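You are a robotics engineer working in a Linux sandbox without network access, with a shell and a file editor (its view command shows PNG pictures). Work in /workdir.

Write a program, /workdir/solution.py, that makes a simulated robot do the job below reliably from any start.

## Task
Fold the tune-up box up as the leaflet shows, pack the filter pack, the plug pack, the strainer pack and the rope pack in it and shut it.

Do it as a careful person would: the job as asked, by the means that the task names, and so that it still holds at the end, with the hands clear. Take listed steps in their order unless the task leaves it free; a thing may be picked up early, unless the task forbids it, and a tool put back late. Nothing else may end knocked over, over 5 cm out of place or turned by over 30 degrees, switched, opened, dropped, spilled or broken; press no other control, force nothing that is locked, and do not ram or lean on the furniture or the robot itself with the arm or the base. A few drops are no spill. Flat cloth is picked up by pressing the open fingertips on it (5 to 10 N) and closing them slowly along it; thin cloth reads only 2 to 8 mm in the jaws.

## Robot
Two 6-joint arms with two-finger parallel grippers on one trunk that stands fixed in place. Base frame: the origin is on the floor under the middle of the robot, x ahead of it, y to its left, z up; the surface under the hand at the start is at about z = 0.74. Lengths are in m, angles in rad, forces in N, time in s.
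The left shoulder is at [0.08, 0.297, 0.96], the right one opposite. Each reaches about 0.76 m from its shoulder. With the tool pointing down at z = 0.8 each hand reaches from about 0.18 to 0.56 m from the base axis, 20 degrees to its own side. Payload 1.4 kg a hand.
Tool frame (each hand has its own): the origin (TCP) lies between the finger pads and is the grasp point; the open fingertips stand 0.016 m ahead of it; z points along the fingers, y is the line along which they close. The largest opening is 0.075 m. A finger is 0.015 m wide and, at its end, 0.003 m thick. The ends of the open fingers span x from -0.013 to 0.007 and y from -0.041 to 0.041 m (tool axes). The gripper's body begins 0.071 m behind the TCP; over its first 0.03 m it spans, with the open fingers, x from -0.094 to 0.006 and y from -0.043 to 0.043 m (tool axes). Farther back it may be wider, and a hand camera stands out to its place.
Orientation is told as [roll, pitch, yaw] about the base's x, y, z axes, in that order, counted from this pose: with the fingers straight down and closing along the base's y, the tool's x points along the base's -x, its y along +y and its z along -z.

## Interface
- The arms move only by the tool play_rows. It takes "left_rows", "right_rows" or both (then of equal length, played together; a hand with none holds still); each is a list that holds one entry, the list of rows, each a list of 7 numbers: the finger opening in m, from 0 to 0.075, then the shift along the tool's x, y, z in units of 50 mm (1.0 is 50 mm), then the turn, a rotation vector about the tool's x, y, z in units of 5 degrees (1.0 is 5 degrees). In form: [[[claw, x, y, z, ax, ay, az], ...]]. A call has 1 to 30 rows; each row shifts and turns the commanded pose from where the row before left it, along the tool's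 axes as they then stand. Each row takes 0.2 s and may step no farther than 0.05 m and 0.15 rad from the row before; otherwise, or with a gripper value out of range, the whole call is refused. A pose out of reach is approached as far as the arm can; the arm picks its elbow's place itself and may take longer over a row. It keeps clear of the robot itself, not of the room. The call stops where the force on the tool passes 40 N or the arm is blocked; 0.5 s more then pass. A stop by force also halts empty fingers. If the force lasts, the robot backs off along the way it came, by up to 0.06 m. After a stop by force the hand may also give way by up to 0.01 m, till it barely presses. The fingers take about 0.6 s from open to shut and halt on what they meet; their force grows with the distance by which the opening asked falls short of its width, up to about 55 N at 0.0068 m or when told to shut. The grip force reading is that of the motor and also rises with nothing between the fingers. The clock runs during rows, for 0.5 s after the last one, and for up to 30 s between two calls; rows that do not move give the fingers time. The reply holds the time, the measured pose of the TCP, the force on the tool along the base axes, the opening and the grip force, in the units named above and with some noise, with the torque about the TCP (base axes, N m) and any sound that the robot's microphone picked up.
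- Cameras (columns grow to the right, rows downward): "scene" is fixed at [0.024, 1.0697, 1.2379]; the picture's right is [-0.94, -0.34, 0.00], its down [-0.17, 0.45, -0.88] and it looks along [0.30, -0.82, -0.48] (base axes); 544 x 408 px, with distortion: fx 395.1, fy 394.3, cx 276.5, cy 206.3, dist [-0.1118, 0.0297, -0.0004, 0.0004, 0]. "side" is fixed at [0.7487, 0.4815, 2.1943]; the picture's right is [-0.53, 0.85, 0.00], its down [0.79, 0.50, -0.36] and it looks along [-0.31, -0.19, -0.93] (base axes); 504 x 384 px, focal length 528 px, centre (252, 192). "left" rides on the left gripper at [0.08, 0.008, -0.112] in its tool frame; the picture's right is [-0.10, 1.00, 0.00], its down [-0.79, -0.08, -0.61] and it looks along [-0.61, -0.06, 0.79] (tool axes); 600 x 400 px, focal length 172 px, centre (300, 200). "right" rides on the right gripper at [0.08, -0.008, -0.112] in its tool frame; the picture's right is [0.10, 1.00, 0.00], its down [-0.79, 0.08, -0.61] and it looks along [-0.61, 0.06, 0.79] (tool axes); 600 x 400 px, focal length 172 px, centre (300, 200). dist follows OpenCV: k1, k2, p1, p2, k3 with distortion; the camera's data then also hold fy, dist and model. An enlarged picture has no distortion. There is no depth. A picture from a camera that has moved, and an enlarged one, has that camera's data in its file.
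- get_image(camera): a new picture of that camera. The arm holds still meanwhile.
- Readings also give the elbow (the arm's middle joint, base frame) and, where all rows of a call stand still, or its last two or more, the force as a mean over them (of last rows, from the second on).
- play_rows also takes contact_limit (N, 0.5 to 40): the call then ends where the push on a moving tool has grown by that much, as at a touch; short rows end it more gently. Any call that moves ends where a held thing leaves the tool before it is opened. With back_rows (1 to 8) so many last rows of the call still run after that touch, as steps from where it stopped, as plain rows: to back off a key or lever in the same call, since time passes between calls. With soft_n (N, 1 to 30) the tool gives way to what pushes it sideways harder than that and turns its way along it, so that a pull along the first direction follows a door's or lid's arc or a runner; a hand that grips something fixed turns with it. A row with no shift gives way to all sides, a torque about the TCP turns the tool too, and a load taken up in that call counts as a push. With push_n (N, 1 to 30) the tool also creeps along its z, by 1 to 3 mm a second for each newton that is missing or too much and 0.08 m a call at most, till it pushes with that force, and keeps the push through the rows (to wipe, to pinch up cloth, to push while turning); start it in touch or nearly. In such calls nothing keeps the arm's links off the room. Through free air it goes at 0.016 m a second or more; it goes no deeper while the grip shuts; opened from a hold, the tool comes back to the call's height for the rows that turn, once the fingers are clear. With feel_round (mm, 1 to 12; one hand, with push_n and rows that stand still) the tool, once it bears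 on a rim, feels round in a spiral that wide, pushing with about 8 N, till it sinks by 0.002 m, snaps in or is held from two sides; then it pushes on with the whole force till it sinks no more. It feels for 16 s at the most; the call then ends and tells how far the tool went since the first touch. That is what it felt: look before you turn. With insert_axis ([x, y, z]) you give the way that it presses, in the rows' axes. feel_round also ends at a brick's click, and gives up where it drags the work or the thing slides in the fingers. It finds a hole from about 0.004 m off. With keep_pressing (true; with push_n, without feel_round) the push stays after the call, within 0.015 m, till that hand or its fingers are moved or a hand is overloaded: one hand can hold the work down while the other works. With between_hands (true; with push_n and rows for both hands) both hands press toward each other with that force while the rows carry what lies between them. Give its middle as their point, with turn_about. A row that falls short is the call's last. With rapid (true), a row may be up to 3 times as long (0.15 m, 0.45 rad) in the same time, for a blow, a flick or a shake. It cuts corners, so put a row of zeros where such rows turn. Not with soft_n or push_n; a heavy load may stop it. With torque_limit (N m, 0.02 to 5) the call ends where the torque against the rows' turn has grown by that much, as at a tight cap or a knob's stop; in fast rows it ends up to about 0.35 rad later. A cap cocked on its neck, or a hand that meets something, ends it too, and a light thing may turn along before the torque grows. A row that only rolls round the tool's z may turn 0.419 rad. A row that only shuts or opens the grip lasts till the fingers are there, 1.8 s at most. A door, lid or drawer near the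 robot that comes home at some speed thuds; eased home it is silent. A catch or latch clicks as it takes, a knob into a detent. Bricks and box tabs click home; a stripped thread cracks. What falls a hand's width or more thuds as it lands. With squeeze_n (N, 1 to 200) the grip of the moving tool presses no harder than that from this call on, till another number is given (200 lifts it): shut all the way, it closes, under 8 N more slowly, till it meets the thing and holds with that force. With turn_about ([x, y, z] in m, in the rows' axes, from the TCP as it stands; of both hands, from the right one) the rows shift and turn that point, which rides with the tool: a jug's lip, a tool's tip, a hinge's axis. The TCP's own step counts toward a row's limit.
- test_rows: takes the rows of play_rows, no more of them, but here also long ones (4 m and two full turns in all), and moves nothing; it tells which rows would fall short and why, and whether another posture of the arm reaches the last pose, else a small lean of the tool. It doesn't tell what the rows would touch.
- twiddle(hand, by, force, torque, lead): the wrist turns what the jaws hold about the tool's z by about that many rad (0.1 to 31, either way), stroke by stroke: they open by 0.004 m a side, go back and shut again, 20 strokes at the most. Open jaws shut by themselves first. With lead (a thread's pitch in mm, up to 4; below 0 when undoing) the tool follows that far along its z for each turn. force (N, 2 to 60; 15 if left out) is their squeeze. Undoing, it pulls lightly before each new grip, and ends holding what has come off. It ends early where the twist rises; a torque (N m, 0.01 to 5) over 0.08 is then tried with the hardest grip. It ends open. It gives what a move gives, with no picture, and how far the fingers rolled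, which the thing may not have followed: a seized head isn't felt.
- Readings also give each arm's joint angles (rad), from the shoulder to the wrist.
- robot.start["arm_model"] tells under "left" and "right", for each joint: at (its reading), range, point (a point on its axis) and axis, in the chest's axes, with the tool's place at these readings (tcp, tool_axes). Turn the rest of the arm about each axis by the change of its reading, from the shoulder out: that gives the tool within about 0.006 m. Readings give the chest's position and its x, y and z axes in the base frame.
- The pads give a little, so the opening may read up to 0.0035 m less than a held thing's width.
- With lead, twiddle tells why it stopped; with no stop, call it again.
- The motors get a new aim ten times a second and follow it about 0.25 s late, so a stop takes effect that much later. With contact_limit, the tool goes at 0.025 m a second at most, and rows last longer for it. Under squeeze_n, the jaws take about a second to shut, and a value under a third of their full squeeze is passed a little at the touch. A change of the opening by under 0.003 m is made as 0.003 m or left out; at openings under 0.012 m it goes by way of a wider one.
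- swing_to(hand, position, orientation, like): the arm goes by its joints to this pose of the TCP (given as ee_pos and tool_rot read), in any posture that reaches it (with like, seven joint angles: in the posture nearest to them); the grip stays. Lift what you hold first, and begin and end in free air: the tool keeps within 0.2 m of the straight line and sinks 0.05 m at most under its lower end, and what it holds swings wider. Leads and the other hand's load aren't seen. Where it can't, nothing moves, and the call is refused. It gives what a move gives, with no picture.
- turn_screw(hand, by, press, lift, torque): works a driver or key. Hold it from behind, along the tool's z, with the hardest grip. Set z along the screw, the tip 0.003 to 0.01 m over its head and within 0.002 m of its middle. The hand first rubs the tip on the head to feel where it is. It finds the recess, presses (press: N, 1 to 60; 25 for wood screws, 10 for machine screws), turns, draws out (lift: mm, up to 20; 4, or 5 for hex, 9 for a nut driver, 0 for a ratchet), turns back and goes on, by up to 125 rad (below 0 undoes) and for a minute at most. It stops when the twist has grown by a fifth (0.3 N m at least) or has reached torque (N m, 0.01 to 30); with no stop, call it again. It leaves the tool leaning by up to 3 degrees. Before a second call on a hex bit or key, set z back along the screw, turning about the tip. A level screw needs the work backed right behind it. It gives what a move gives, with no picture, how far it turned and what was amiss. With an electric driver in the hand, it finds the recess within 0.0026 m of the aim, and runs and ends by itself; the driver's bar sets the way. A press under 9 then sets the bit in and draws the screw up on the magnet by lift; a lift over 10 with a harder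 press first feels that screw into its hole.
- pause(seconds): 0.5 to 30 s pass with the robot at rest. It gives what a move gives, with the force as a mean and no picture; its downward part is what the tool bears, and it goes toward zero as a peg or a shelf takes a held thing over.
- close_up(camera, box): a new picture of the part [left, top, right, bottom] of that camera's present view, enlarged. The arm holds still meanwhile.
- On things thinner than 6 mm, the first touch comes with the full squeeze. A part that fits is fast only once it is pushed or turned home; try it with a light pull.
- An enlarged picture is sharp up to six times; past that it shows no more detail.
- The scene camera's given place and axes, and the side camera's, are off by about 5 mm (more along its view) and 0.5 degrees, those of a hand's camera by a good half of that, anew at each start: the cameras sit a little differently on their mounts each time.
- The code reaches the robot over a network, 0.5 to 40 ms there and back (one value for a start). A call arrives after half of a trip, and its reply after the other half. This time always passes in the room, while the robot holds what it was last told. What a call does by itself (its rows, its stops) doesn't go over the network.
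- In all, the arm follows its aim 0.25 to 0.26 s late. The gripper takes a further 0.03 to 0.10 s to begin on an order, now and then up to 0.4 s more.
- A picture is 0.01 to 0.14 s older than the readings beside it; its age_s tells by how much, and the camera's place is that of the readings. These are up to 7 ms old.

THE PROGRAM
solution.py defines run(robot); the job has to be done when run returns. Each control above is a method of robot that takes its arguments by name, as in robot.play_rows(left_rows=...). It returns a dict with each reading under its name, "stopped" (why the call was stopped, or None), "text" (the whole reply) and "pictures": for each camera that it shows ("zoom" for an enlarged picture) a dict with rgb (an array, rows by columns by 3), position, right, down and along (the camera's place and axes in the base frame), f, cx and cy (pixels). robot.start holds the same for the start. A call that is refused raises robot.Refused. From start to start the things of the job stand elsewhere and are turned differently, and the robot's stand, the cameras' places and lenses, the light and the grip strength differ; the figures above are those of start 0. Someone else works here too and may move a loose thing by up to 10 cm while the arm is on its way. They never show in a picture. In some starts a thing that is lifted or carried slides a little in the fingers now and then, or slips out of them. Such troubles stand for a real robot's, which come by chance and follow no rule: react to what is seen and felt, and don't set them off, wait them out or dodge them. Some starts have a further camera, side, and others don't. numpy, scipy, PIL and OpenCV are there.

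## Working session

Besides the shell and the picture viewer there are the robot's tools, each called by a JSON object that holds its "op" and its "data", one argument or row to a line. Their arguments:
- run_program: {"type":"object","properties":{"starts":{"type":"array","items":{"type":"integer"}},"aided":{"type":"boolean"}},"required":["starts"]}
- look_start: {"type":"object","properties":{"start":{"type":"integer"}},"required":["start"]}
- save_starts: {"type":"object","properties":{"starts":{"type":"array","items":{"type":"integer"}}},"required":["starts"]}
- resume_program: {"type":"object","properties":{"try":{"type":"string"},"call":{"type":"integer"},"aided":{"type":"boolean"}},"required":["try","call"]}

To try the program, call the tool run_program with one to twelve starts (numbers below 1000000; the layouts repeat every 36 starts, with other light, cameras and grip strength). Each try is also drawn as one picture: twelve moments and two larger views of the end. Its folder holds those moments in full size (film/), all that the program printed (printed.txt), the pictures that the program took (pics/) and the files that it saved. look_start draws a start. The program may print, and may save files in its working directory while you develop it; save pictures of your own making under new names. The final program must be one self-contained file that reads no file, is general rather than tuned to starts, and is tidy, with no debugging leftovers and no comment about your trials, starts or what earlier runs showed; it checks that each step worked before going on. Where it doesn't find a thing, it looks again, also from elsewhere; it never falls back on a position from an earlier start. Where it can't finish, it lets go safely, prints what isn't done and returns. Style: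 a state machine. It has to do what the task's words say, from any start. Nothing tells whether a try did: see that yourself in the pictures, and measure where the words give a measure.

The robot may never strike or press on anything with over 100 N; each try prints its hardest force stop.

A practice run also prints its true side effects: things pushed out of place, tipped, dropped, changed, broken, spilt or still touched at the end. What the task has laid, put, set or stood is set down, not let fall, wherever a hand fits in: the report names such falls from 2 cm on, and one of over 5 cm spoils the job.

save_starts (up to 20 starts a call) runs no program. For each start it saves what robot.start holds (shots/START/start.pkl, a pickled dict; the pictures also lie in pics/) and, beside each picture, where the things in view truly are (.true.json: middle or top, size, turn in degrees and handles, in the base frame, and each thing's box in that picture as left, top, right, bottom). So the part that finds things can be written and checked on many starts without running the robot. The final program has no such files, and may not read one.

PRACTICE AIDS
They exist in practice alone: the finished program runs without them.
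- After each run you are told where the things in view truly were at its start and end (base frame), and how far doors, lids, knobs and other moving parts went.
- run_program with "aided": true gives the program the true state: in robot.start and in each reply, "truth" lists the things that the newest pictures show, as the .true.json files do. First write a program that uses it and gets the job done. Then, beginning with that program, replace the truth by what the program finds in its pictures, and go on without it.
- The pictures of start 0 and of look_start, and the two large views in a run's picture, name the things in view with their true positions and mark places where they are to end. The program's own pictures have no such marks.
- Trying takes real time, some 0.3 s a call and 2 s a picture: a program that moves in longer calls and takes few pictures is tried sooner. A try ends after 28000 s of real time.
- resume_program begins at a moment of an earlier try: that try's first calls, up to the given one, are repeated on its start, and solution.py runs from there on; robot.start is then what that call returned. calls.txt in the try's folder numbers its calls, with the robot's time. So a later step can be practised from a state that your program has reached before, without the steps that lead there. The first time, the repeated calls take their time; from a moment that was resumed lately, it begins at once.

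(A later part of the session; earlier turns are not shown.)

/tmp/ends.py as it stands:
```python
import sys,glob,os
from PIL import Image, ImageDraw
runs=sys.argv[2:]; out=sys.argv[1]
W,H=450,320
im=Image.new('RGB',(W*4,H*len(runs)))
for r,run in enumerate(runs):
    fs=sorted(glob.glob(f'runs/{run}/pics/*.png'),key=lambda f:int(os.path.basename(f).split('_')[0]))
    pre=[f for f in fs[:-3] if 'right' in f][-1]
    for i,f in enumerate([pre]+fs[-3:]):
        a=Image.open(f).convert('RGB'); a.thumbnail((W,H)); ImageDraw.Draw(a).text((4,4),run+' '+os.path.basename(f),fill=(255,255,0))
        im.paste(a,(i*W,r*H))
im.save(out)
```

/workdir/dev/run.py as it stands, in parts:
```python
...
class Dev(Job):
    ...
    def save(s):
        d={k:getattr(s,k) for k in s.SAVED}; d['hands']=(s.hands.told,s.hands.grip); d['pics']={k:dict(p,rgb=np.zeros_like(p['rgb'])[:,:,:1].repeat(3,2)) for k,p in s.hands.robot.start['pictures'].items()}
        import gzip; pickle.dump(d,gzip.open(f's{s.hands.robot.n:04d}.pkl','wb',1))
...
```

```bash
cd /workdir; cmp solution.py dev/solution_143.py && echo same; ls runs | grep '^143'; python3 /tmp/ends.py /tmp/endsA.png 143_start241 143_start243 143_start266 143_start273 143_start236; python3 /tmp/ends.py /tmp/endsB.png 143_start238 143_start239 143_start242 143_start244; tail -40 runs/143_start245/printed.txt
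```

```text
same
143_start236
143_start238
143_start239
143_start241
143_start242
143_start243
143_start244
143_start245
143_start266
143_start273
raise_sides: the near side did not bend
raise_sides: the near side did not bend
raise_sides: the far side did not bend
raise_sides: the far side did not bend
Not done: stopped at 'roll front wall' (can't lock the front wall).
```

View /tmp/endsA.png

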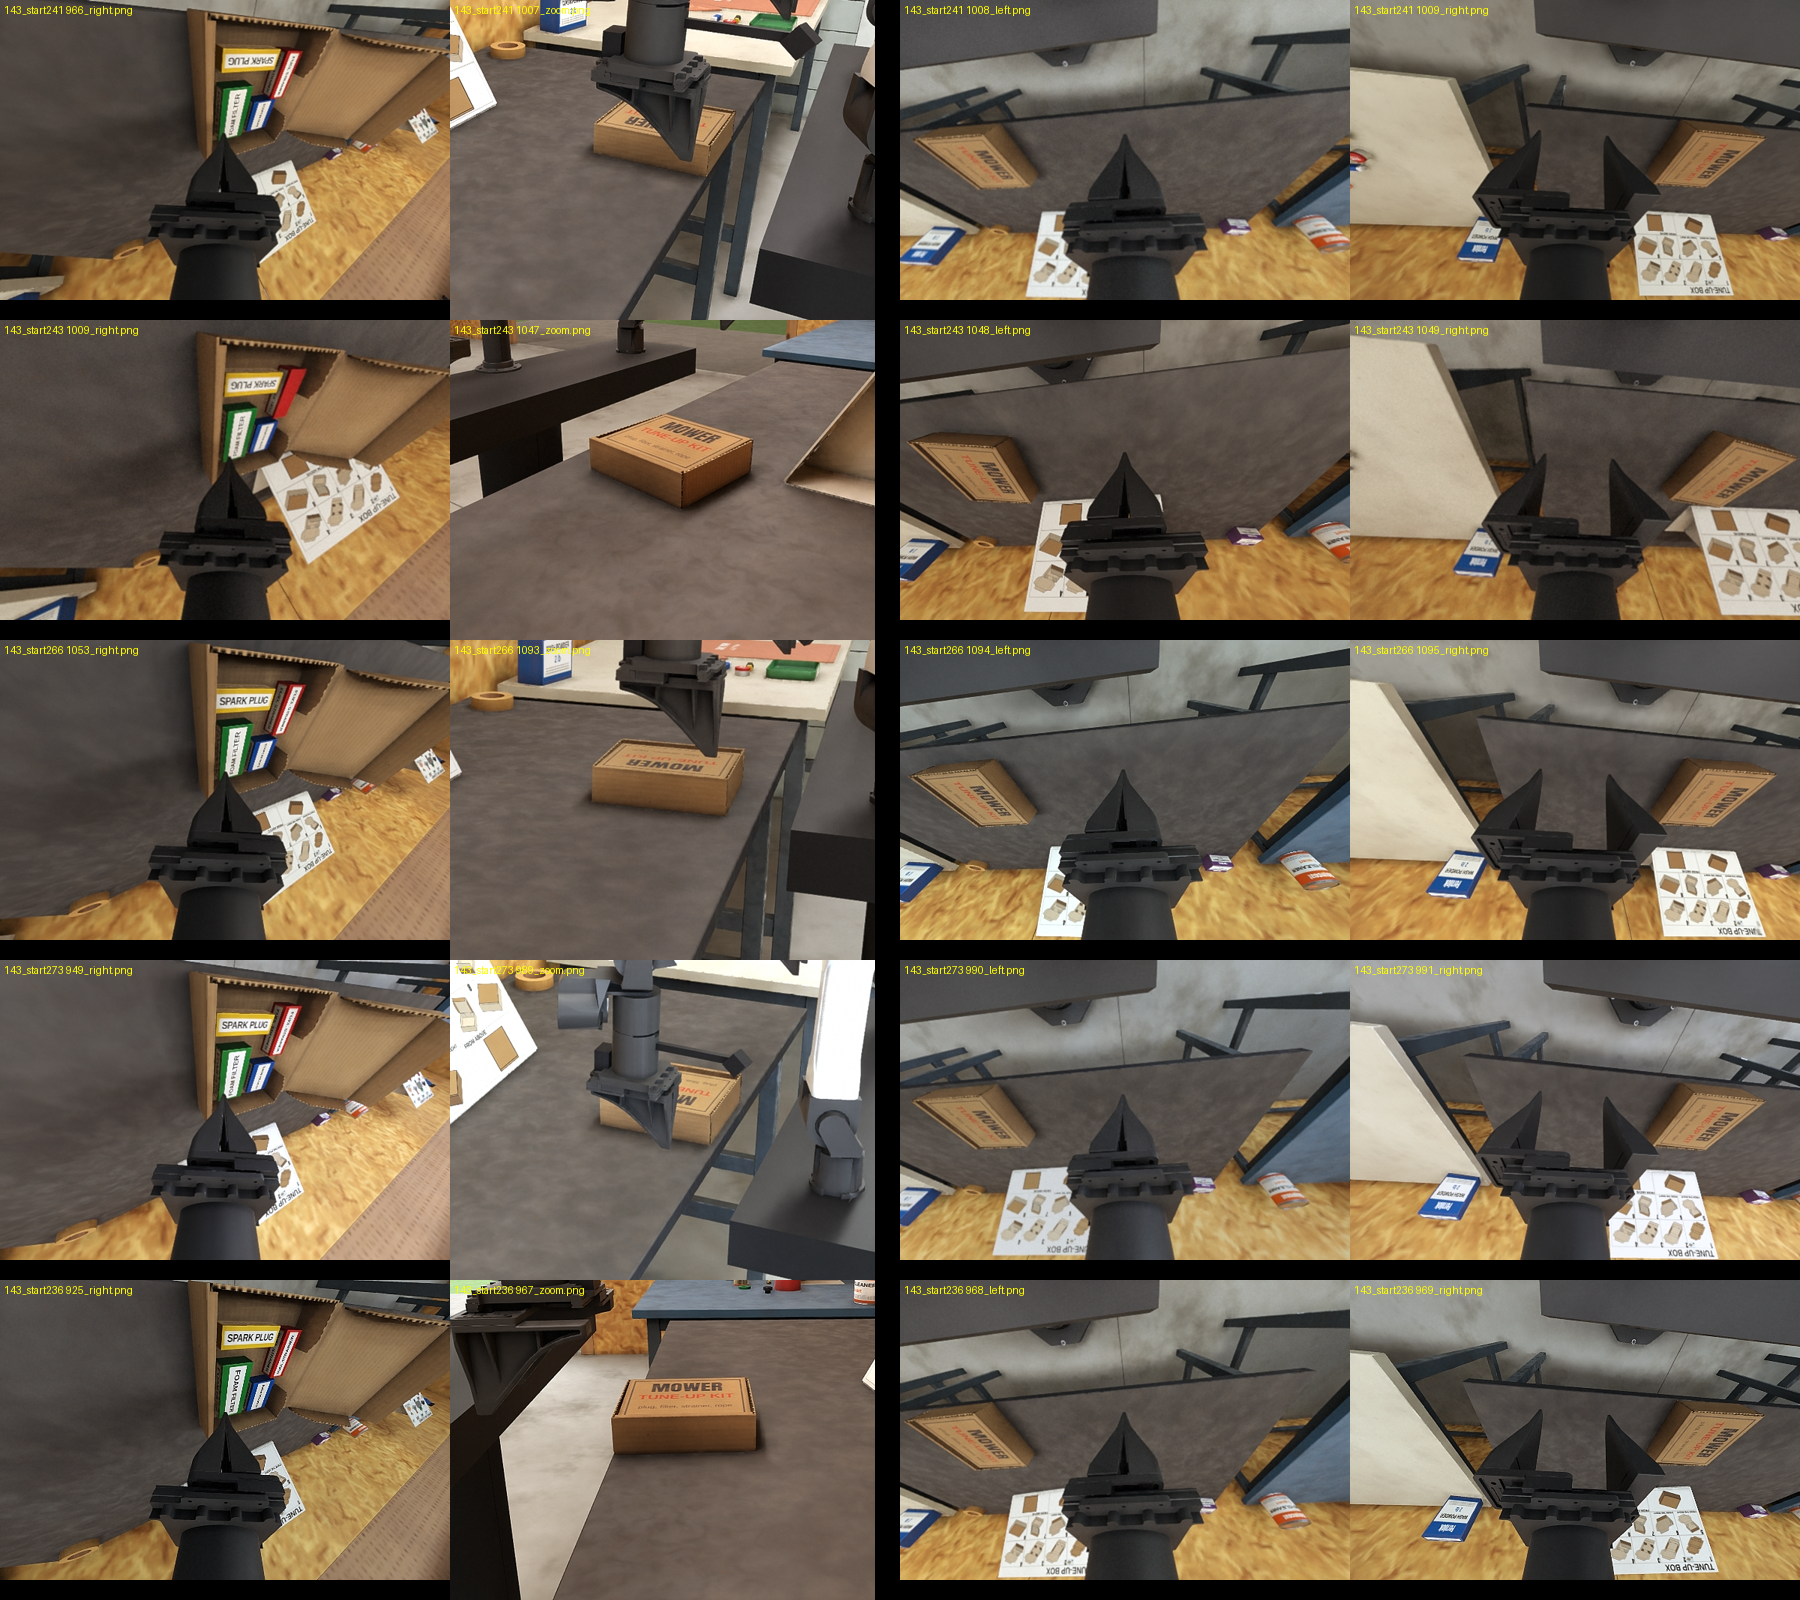

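View /tmp/endsB.png

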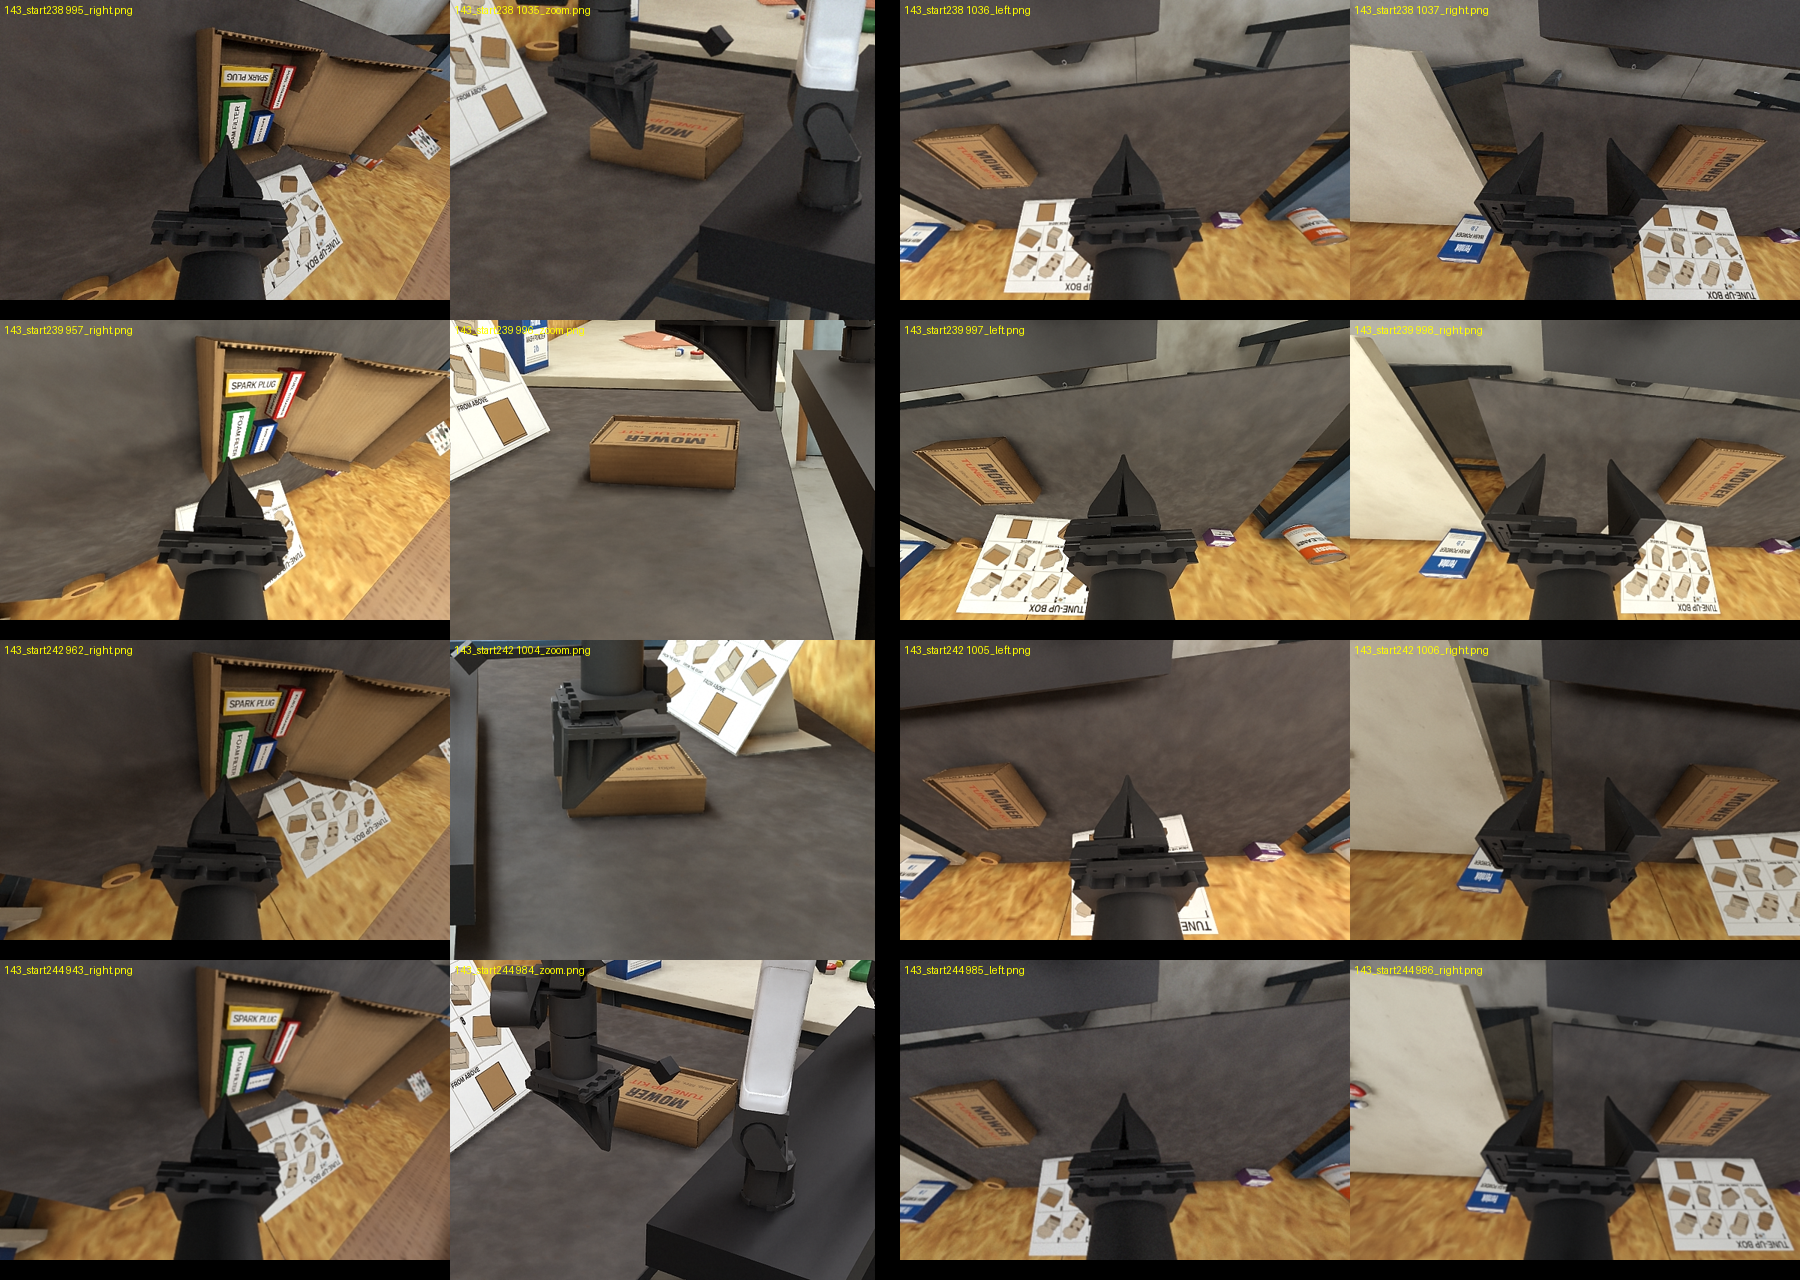

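```bash
cd /workdir; ls runs/143_start245 runs/143_start245/pics | head -100; cat runs/143_start245/calls.txt | cut -c1-200 | head -120
```

```text
runs/143_start245:
calls.txt
film
film.png
pics
printed.txt
solution.py

runs/143_start245/pics:
000_left.json
000_left.png
000_right.json
000_right.png
000_scene.json
000_scene.png
000_side.json
000_side.png
001_scene.json
001_scene.png
002_left.json
002_left.png
003_right.json
003_right.png
004_scene.json
004_scene.png
005_left.json
005_left.png
006_right.json
006_right.png
007_scene.json
007_scene.png
008_zoom.json
008_zoom.png
009_zoom.json
009_zoom.png
010_zoom.json
010_zoom.png
011_zoom.json
011_zoom.png
015_left.json
015_left.png
017_left.json
017_left.png
020_left.json
020_left.png
022_left.json
022_left.png
025_left.json
025_left.png
027_left.json
027_left.png
030_left.json
030_left.png
033_left.json
033_left.png
037_right.json
037_right.png
039_right.json
039_right.png
042_right.json
042_right.png
044_right.json
044_right.png
047_right.json
047_right.png
049_right.json
049_right.png
052_right.json
052_right.png
055_right.json
055_right.png
059_left.json
059_left.png
060_zoom.json
060_zoom.png
061_left.json
061_left.png
065_right.json
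065_right.png
066_zoom.json
066_zoom.png
067_right.json
067_right.png
070_right.json
070_right.png
073_right.json
073_right.png
074_scene.json
074_scene.png
075_zoom.json
075_zoom.png
076_zoom.json
076_zoom.png
077_zoom.json
077_zoom.png
078_scene.json
078_scene.png
079_zoom.json
079_zoom.png
081_right.json
1 0.0 s get_image
2 1.9 s get_image
3 2.1 s get_image
4 2.3 s get_image
5 2.4 s get_image
6 2.4 s get_image
7 3.7 s get_image
8 3.8 s close_up
9 3.9 s close_up
10 4.0 s close_up
11 4.1 s close_up
12 6.9 s play_rows
13 9.2 s play_rows
14 9.2 s get_image
15 11.7 s play_rows
16 11.7 s get_image
17 14.7 s play_rows
18 14.7 s get_image
19 18.4 s play_rows
20 18.4 s get_image
21 22.7 s play_rows
22 22.7 s get_image
23 26.7 s play_rows
24 26.7 s get_image
25 31.0 s play_rows
26 31.0 s get_image
27 37.8 s play_rows
28 37.8 s get_image
29 41.9 s play_rows
30 46.0 s play_rows
31 46.0 s get_image
32 48.5 s play_rows
33 48.5 s get_image
34 51.6 s play_rows
35 51.6 s get_image
36 54.9 s play_rows
37 54.9 s get_image
38 59.1 s play_rows
39 59.1 s get_image
40 63.6 s play_rows
41 63.6 s get_image
42 67.9 s play_rows
43 67.9 s get_image
44 74.7 s play_rows
45 74.7 s get_image
46 79.6 s play_rows
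47 82.9 s play_rows
48 82.9 s get_image
49 83.1 s close_up
50 83.1 s get_image
51 86.7 s play_rows
52 90.8 s play_rows
53 90.8 s get_image
54 91.0 s close_up
55 91.0 s get_image
56 95.9 s play_rows
57 96.0 s get_image
58 102.5 s play_rows
59 102.5 s get_image
60 102.7 s get_image
61 102.8 s close_up
62 102.9 s close_up
63 103.0 s close_up
64 103.1 s get_image
65 103.2 s close_up
66 108.1 s play_rows
67 108.1 s get_image
68 109.3 s play_rows
69 110.2 s play_rows
70 112.2 s play_rows
71 114.7 s play_rows
72 116.2 s play_rows
73 118.6 s play_rows
74 118.6 s get_image
75 120.0 s play_rows
76 120.9 s play_rows
77 123.0 s play_rows
78 123.9 s play_rows
79 124.9 s play_rows
80 126.4 s play_rows
81 126.4 s get_image
82 130.0 s play_rows
83 130.0 s get_image
84 131.2 s play_rows
85 132.1 s play_rows
86 134.1 s play_rows
87 136.6 s play_rows
88 138.1 s play_rows
89 142.9 s play_rows
90 142.9 s get_image
91 144.2 s play_rows
92 146.4 s play_rows
93 147.4 s play_rows
94 148.3 s play_rows
95 149.8 s play_rows
96 149.8 s get_image
97 154.7 s play_rows
98 161.3 s play_rows
99 162.0 s play_rows
100 162.0 s get_image
101 163.0 s play_rows
102 164.5 s play_rows
103 165.4 s play_rows
104 166.6 s play_rows
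105 167.9 s play_rows
106 168.8 s play_rows
107 169.7 s play_rows
108 170.6 s play_rows
109 171.5 s play_rows
110 172.4 s play_rows
111 173.4 s play_rows
112 174.3 s play_rows
113 175.2 s play_rows
114 176.1 s play_rows
115 182.2 s play_rows
116 183.3 s play_rows
117 184.2 s play_rows
118 185.2 s play_rows
119 187.0 s play_rows
120 188.1 s play_rows
```

View /workdir/runs/143_start245/film.png

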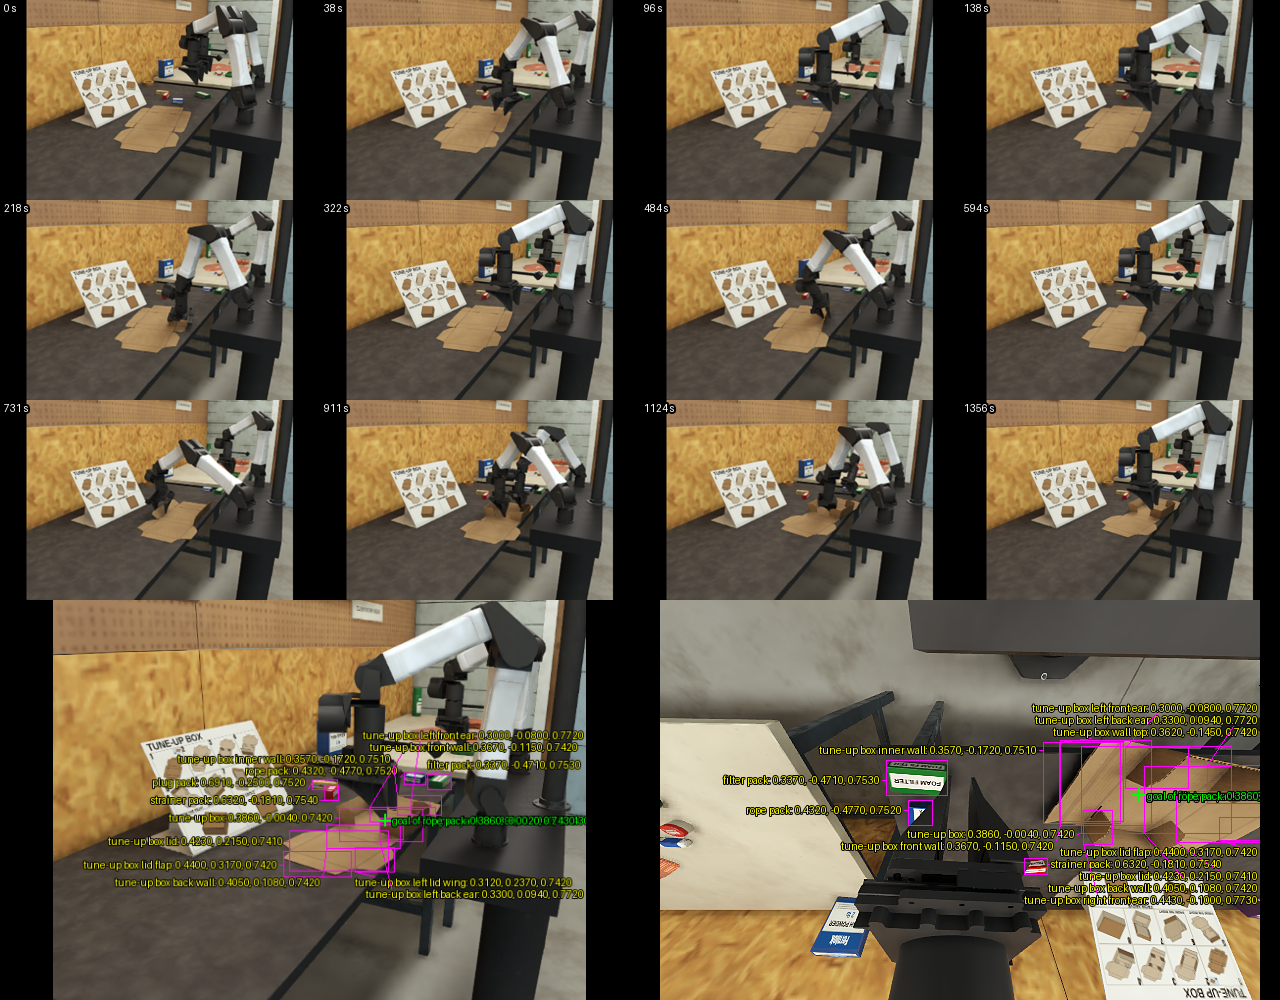

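```bash
cd /workdir; cat runs/143_start243/printed.txt; ls runs/143_start243/pics/*.png | tail -75 | xargs -n1 basename | tr '\n' ' '; echo; ls runs/143_start245/pics/*.png | xargs -n1 basename | tr '\n' ' '; echo; grep -v -E 'play_rows$|get_image$|close_up$' runs/143_start245/calls.txt | head -20; cat /tmp/seq.py
```

```text
fold_lid_edges: the arm was stopped: stopped in row 3 (left hand): the force on the tool passed its limit at 42 N (the readings are from after the stop); the commanded pose is now the measured one
The box is folded, packed and shut.
546_zoom.png 548_left.png 555_left.png 556_zoom.png 558_left.png 565_right.png 600_left.png 601_zoom.png 604_left.png 615_left.png 616_zoom.png 618_left.png 647_left.png 648_zoom.png 651_right.png 661_right.png 662_zoom.png 665_left.png 687_left.png 688_zoom.png 690_left.png 711_zoom.png 712_left.png 713_right.png 714_scene.png 715_zoom.png 716_zoom.png 718_left.png 719_zoom.png 733_left.png 734_zoom.png 736_left.png 766_left.png 767_zoom.png 769_left.png 789_left.png 790_zoom.png 792_left.png 813_left.png 814_zoom.png 816_left.png 823_left.png 824_zoom.png 826_left.png 854_left.png 855_zoom.png 857_left.png 876_left.png 877_zoom.png 879_left.png 899_left.png 900_zoom.png 903_left.png 916_left.png 917_zoom.png 919_left.png 926_left.png 927_zoom.png 930_right.png 936_right.png 937_right.png 946_right.png 948_right.png 955_right.png 956_right.png 966_right.png 967_zoom.png 969_right.png 977_right.png 978_right.png 986_right.png 987_zoom.png 989_right.png 996_right.png 997_right.png 
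000_left.png 000_right.png 000_scene.png 000_side.png 001_scene.png 002_left.png 003_right.png 004_scene.png 005_left.png 006_right.png 007_scene.png 008_zoom.png 009_zoom.png 010_zoom.png 011_zoom.png 015_left.png 017_left.png 020_left.png 022_left.png 025_left.png 027_left.png 030_left.png 033_left.png 037_right.png 039_right.png 042_right.png 044_right.png 047_right.png 049_right.png 052_right.png 055_right.png 059_left.png 060_zoom.png 061_left.png 065_right.png 066_zoom.png 067_right.png 070_right.png 073_right.png 074_scene.png 075_zoom.png 076_zoom.png 077_zoom.png 078_scene.png 079_zoom.png 081_right.png 090_right.png 098_right.png 101_right.png 109_right.png 116_right.png 121_left.png 153_left.png 154_zoom.png 156_left.png 189_left.png 190_zoom.png 197_zoom.png 198_left.png 199_right.png 200_scene.png 201_zoom.png 202_zoom.png 203_zoom.png 204_zoom.png 206_left.png 207_zoom.png 239_left.png 240_zoom.png 245_zoom.png 246_left.png 247_right.png 248_scene.png 249_zoom.png 250_zoom.png 251_zoom.png 252_zoom.png 254_left.png 255_zoom.png 262_left.png 263_zoom.png 266_left.png 297_left.png 298_zoom.png 303_zoom.png 304_left.png 305_right.png 306_scene.png 307_zoom.png 308_zoom.png 309_zoom.png 310_zoom.png 312_left.png 313_zoom.png 344_left.png 345_zoom.png 347_left.png 368_left.png 369_zoom.png 371_left.png 390_left.png 391_zoom.png 394_left.png 407_left.png 408_zoom.png 411_left.png 443_left.png 444_zoom.png 449_zoom.png 450_left.png 451_right.png 452_scene.png 453_zoom.png 454_zoom.png 455_zoom.png 456_zoom.png 458_left.png 459_zoom.png 468_left.png 469_zoom.png 471_left.png 499_left.png 500_zoom.png 502_left.png 530_left.png 531_zoom.png 533_left.png 551_left.png 552_zoom.png 554_left.png 575_left.png 576_zoom.png 578_left.png 594_left.png 595_zoom.png 598_right.png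 605_left.png 613_left.png 614_zoom.png 617_left.png 626_left.png 627_zoom.png 630_right.png 638_left.png 645_left.png 646_zoom.png 649_left.png 656_right.png 663_right.png 664_zoom.png 667_left.png 673_right.png 680_right.png 681_zoom.png 684_left.png 715_left.png 716_zoom.png 718_left.png 726_left.png 727_zoom.png 729_left.png 736_left.png 737_zoom.png 740_left.png 748_right.png 758_left.png 759_zoom.png 760_zoom.png 763_left.png 770_left.png 771_zoom.png 773_left.png 781_right.png 792_left.png 793_zoom.png 794_zoom.png 797_left.png 805_left.png 806_zoom.png 808_left.png 815_right.png 826_left.png 827_zoom.png 828_zoom.png 831_left.png 838_left.png 839_zoom.png 841_left.png 848_right.png 858_left.png 859_zoom.png 863_left.png 864_zoom.png 873_left.png 874_zoom.png 876_left.png 884_left.png 885_zoom.png 888_left.png 896_right.png 897_zoom.png 907_left.png 908_zoom.png 912_left.png 913_zoom.png 920_left.png 921_zoom.png 
123 195.6 s pause
155 238.3 s pause
201 304.6 s pause
256 375.3 s pause
301 433.7 s pause
324 464.7 s pause
345 491.0 s pause
363 527.9 s pause
395 575.1 s pause
450 647.8 s pause
479 688.5 s pause
500 717.5 s pause
523 747.6 s pause
543 780.5 s pause
559 818.8 s pause
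590 881.4 s pause
608 919.5 s pause
624 957.8 s pause
657 1006.4 s pause
import sys,glob,os
from PIL import Image, ImageDraw
run=sys.argv[1]; a0,a1=int(sys.argv[2]),int(sys.argv[3]); out=sys.argv[4]
fs=sorted(glob.glob(f'runs/{run}/pics/*.png'),key=lambda f:int(os.path.basename(f).split('_')[0]))
fs=[f for f in fs if a0<=int(os.path.basename(f).split('_')[0])<=a1][:20]
W,H=480,330
im=Image.new('RGB',(W*4,H*((len(fs)+3)//4)))
for i,f in enumerate(fs):
    a=Image.open(f).convert('RGB'); a.thumbnail((W,H)); ImageDraw.Draw(a).text((4,4),os.path.basename(f),fill=(255,255,0))
    im.paste(a,((i%4)*W,(i//4)*H))
im.save(out)
```

```bash
cd /workdir; python3 /tmp/seq.py 143_start243 928 1012 /tmp/s243.png; python3 /tmp/seq.py 143_start245 726 830 /tmp/s245.png; cmp solution.py dev/solution_143.py && echo same
```

```text
same
```

View /tmp/s243.png

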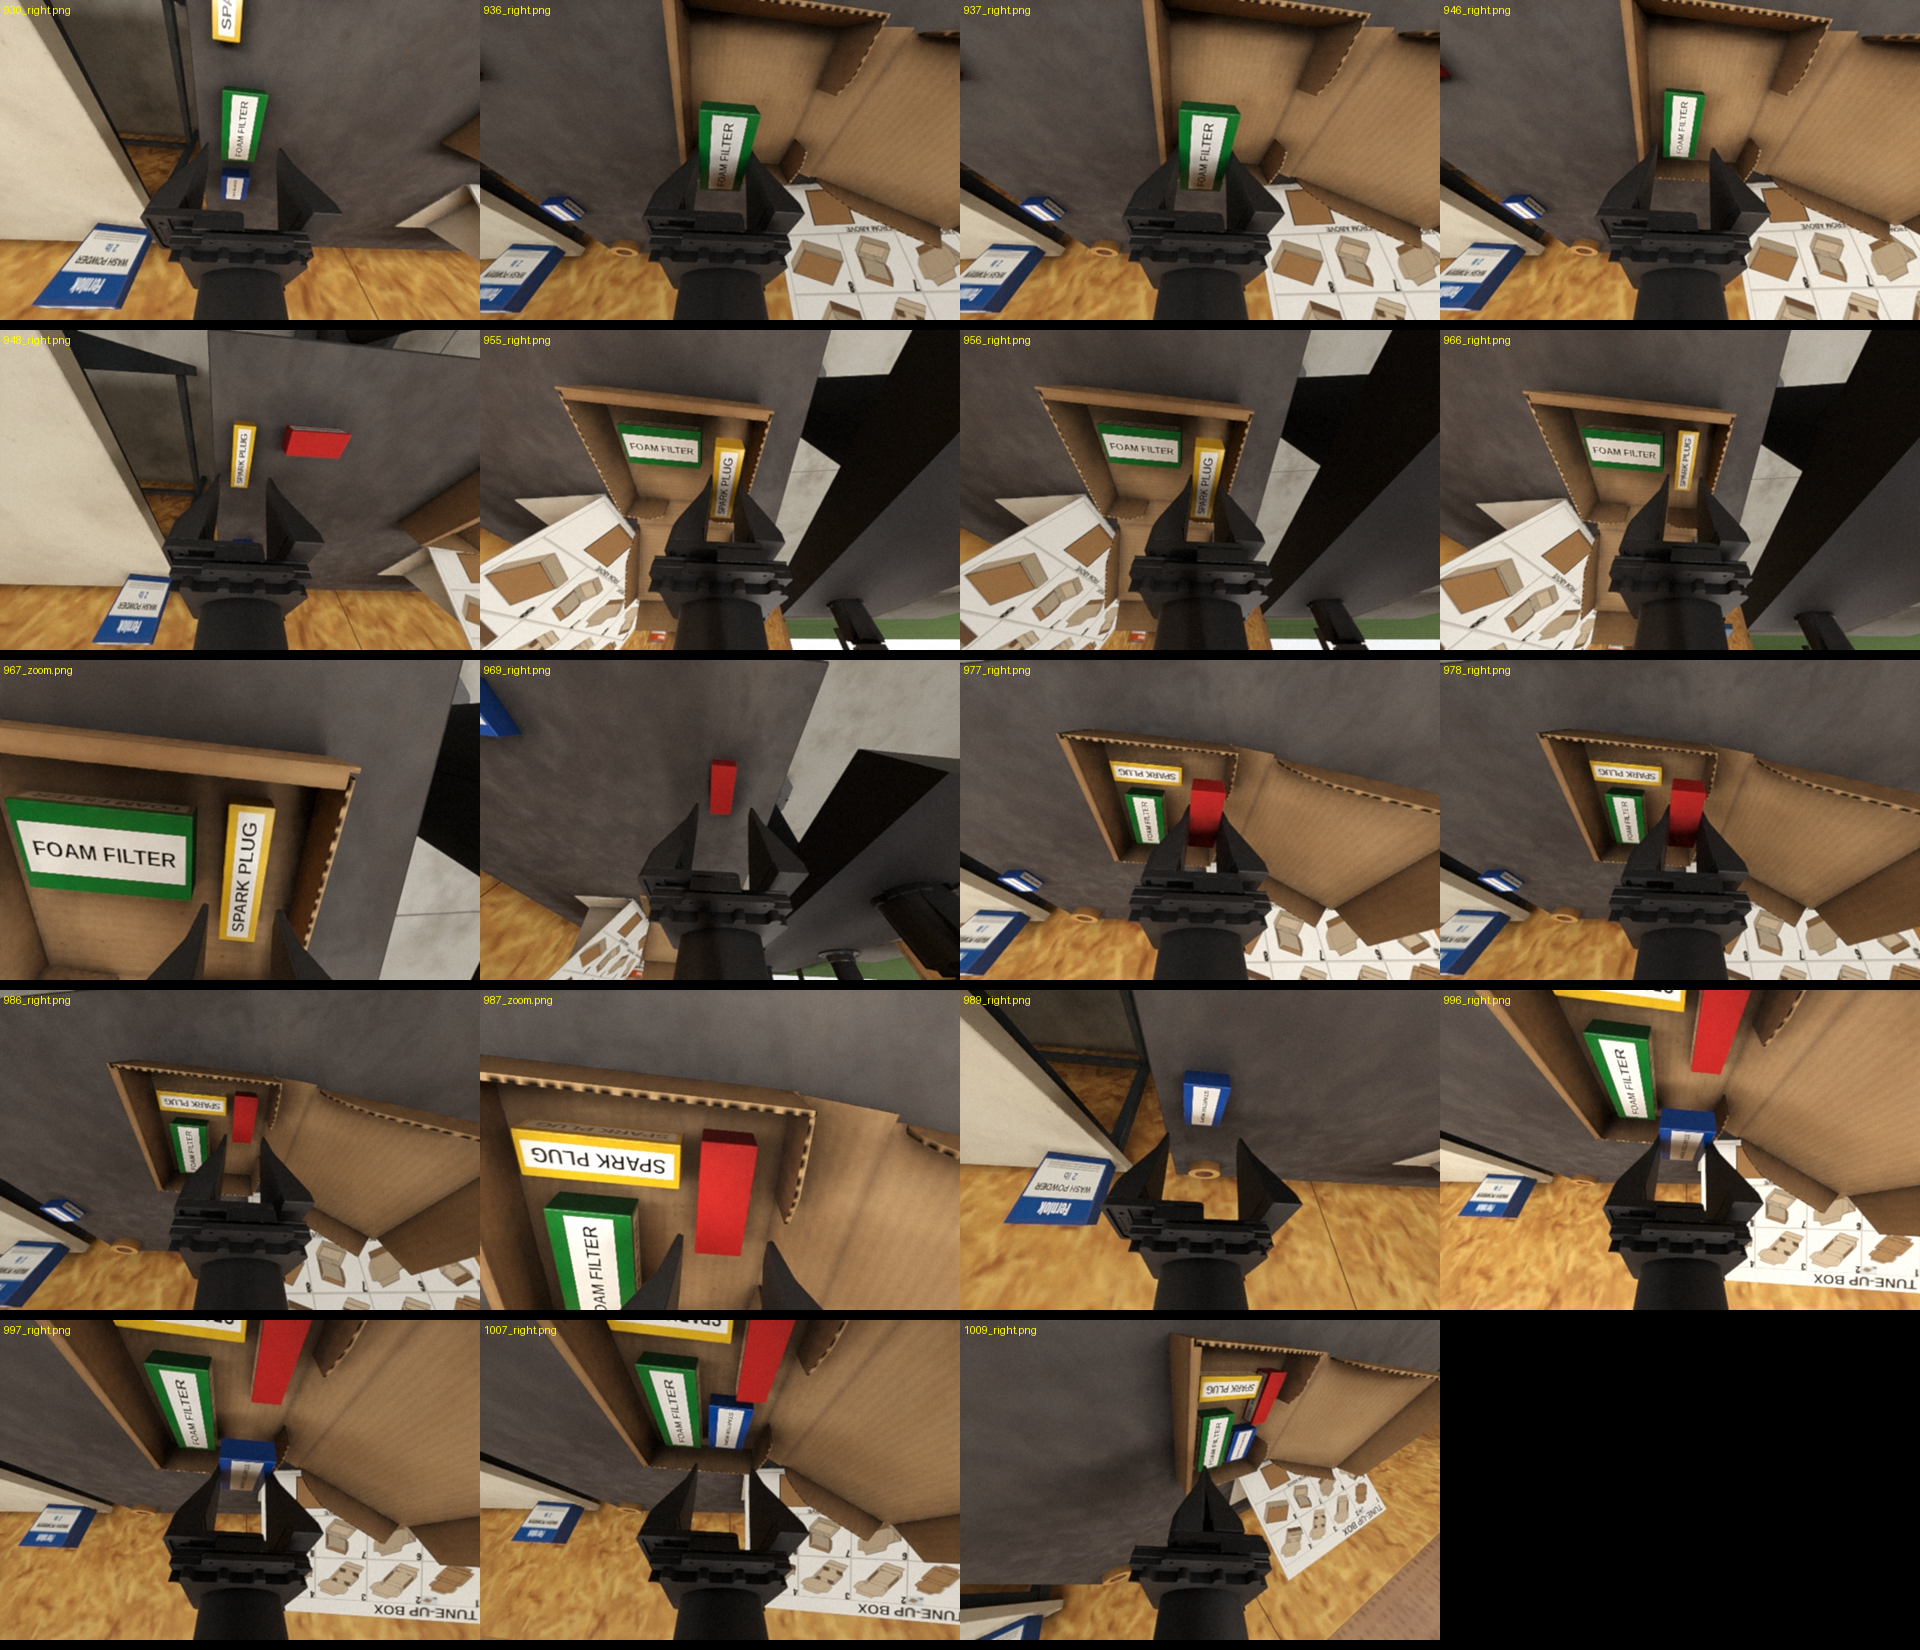

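View /tmp/s245.png

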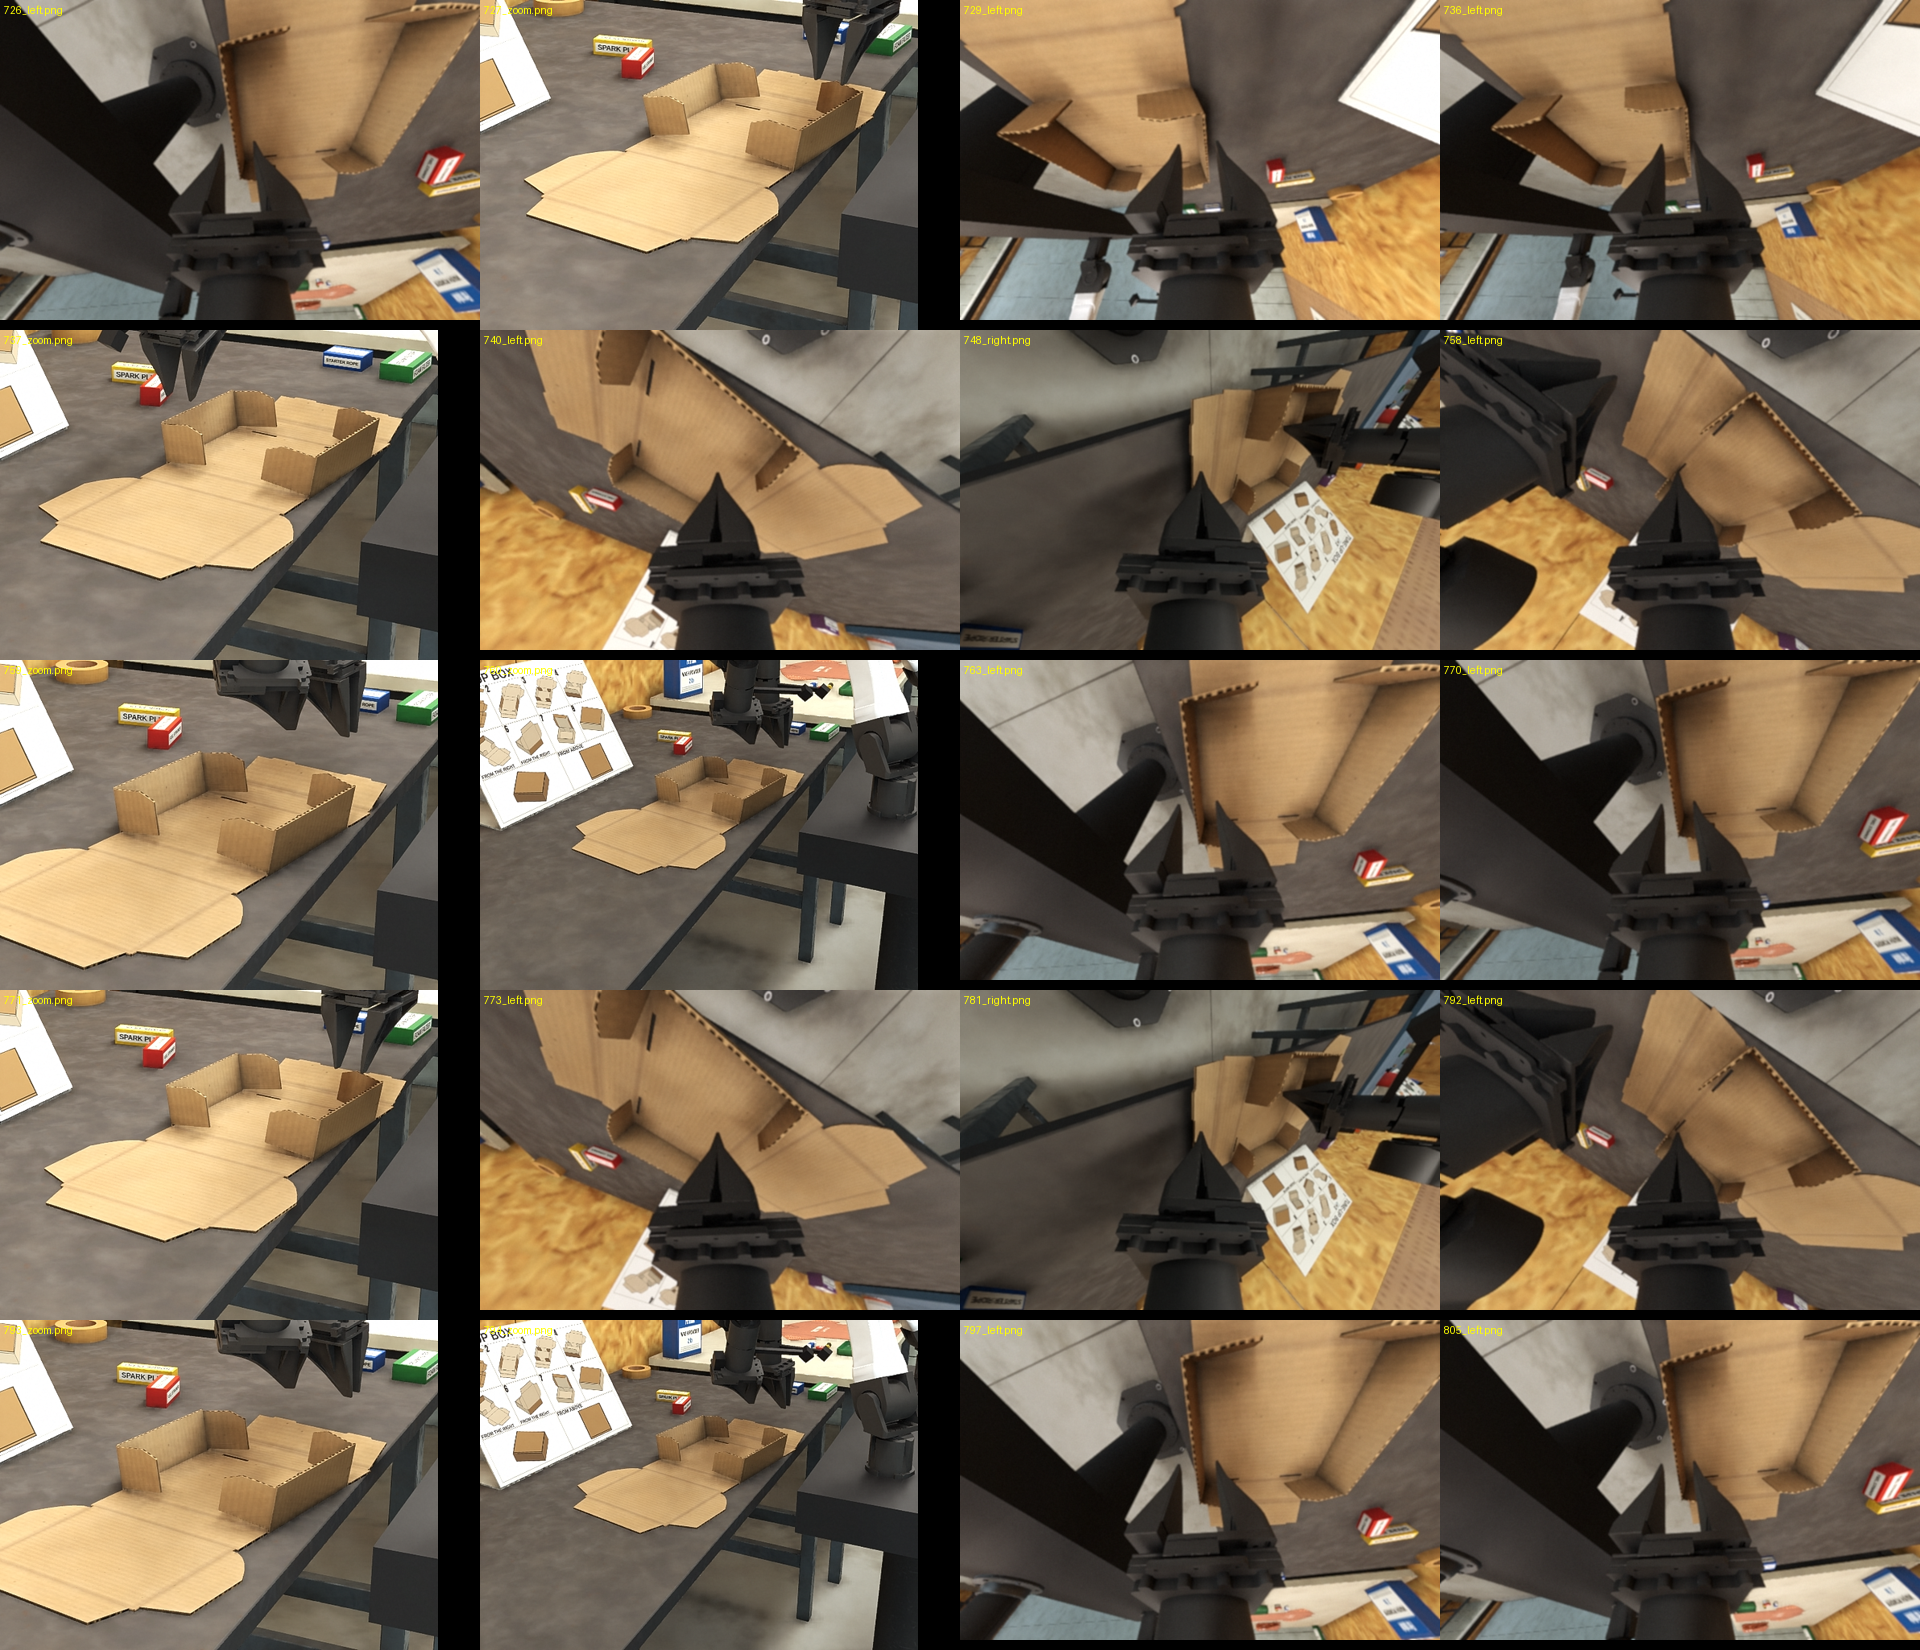

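```bash
cd /workdir; python3 - <<'E'
from PIL import Image
a=Image.open('runs/143_start243/pics/000_right.png').convert('RGB').resize((1200,800))
b=Image.open('runs/143_start243/pics/000_scene.png').convert('RGB').resize((1066,800))
im=Image.new('RGB',(2266,800)); im.paste(a,(0,0)); im.paste(b,(1200,0)); im.save('/tmp/st243.png')
E
python3 -m py_compile solution.py && echo compiles; cmp solution.py runs/143_start243/solution.py && echo "same as tried"; grep -nE '\bopen\(|truth|pickle|\.true' solution.py | head
```

```text
compiles
same as tried
```

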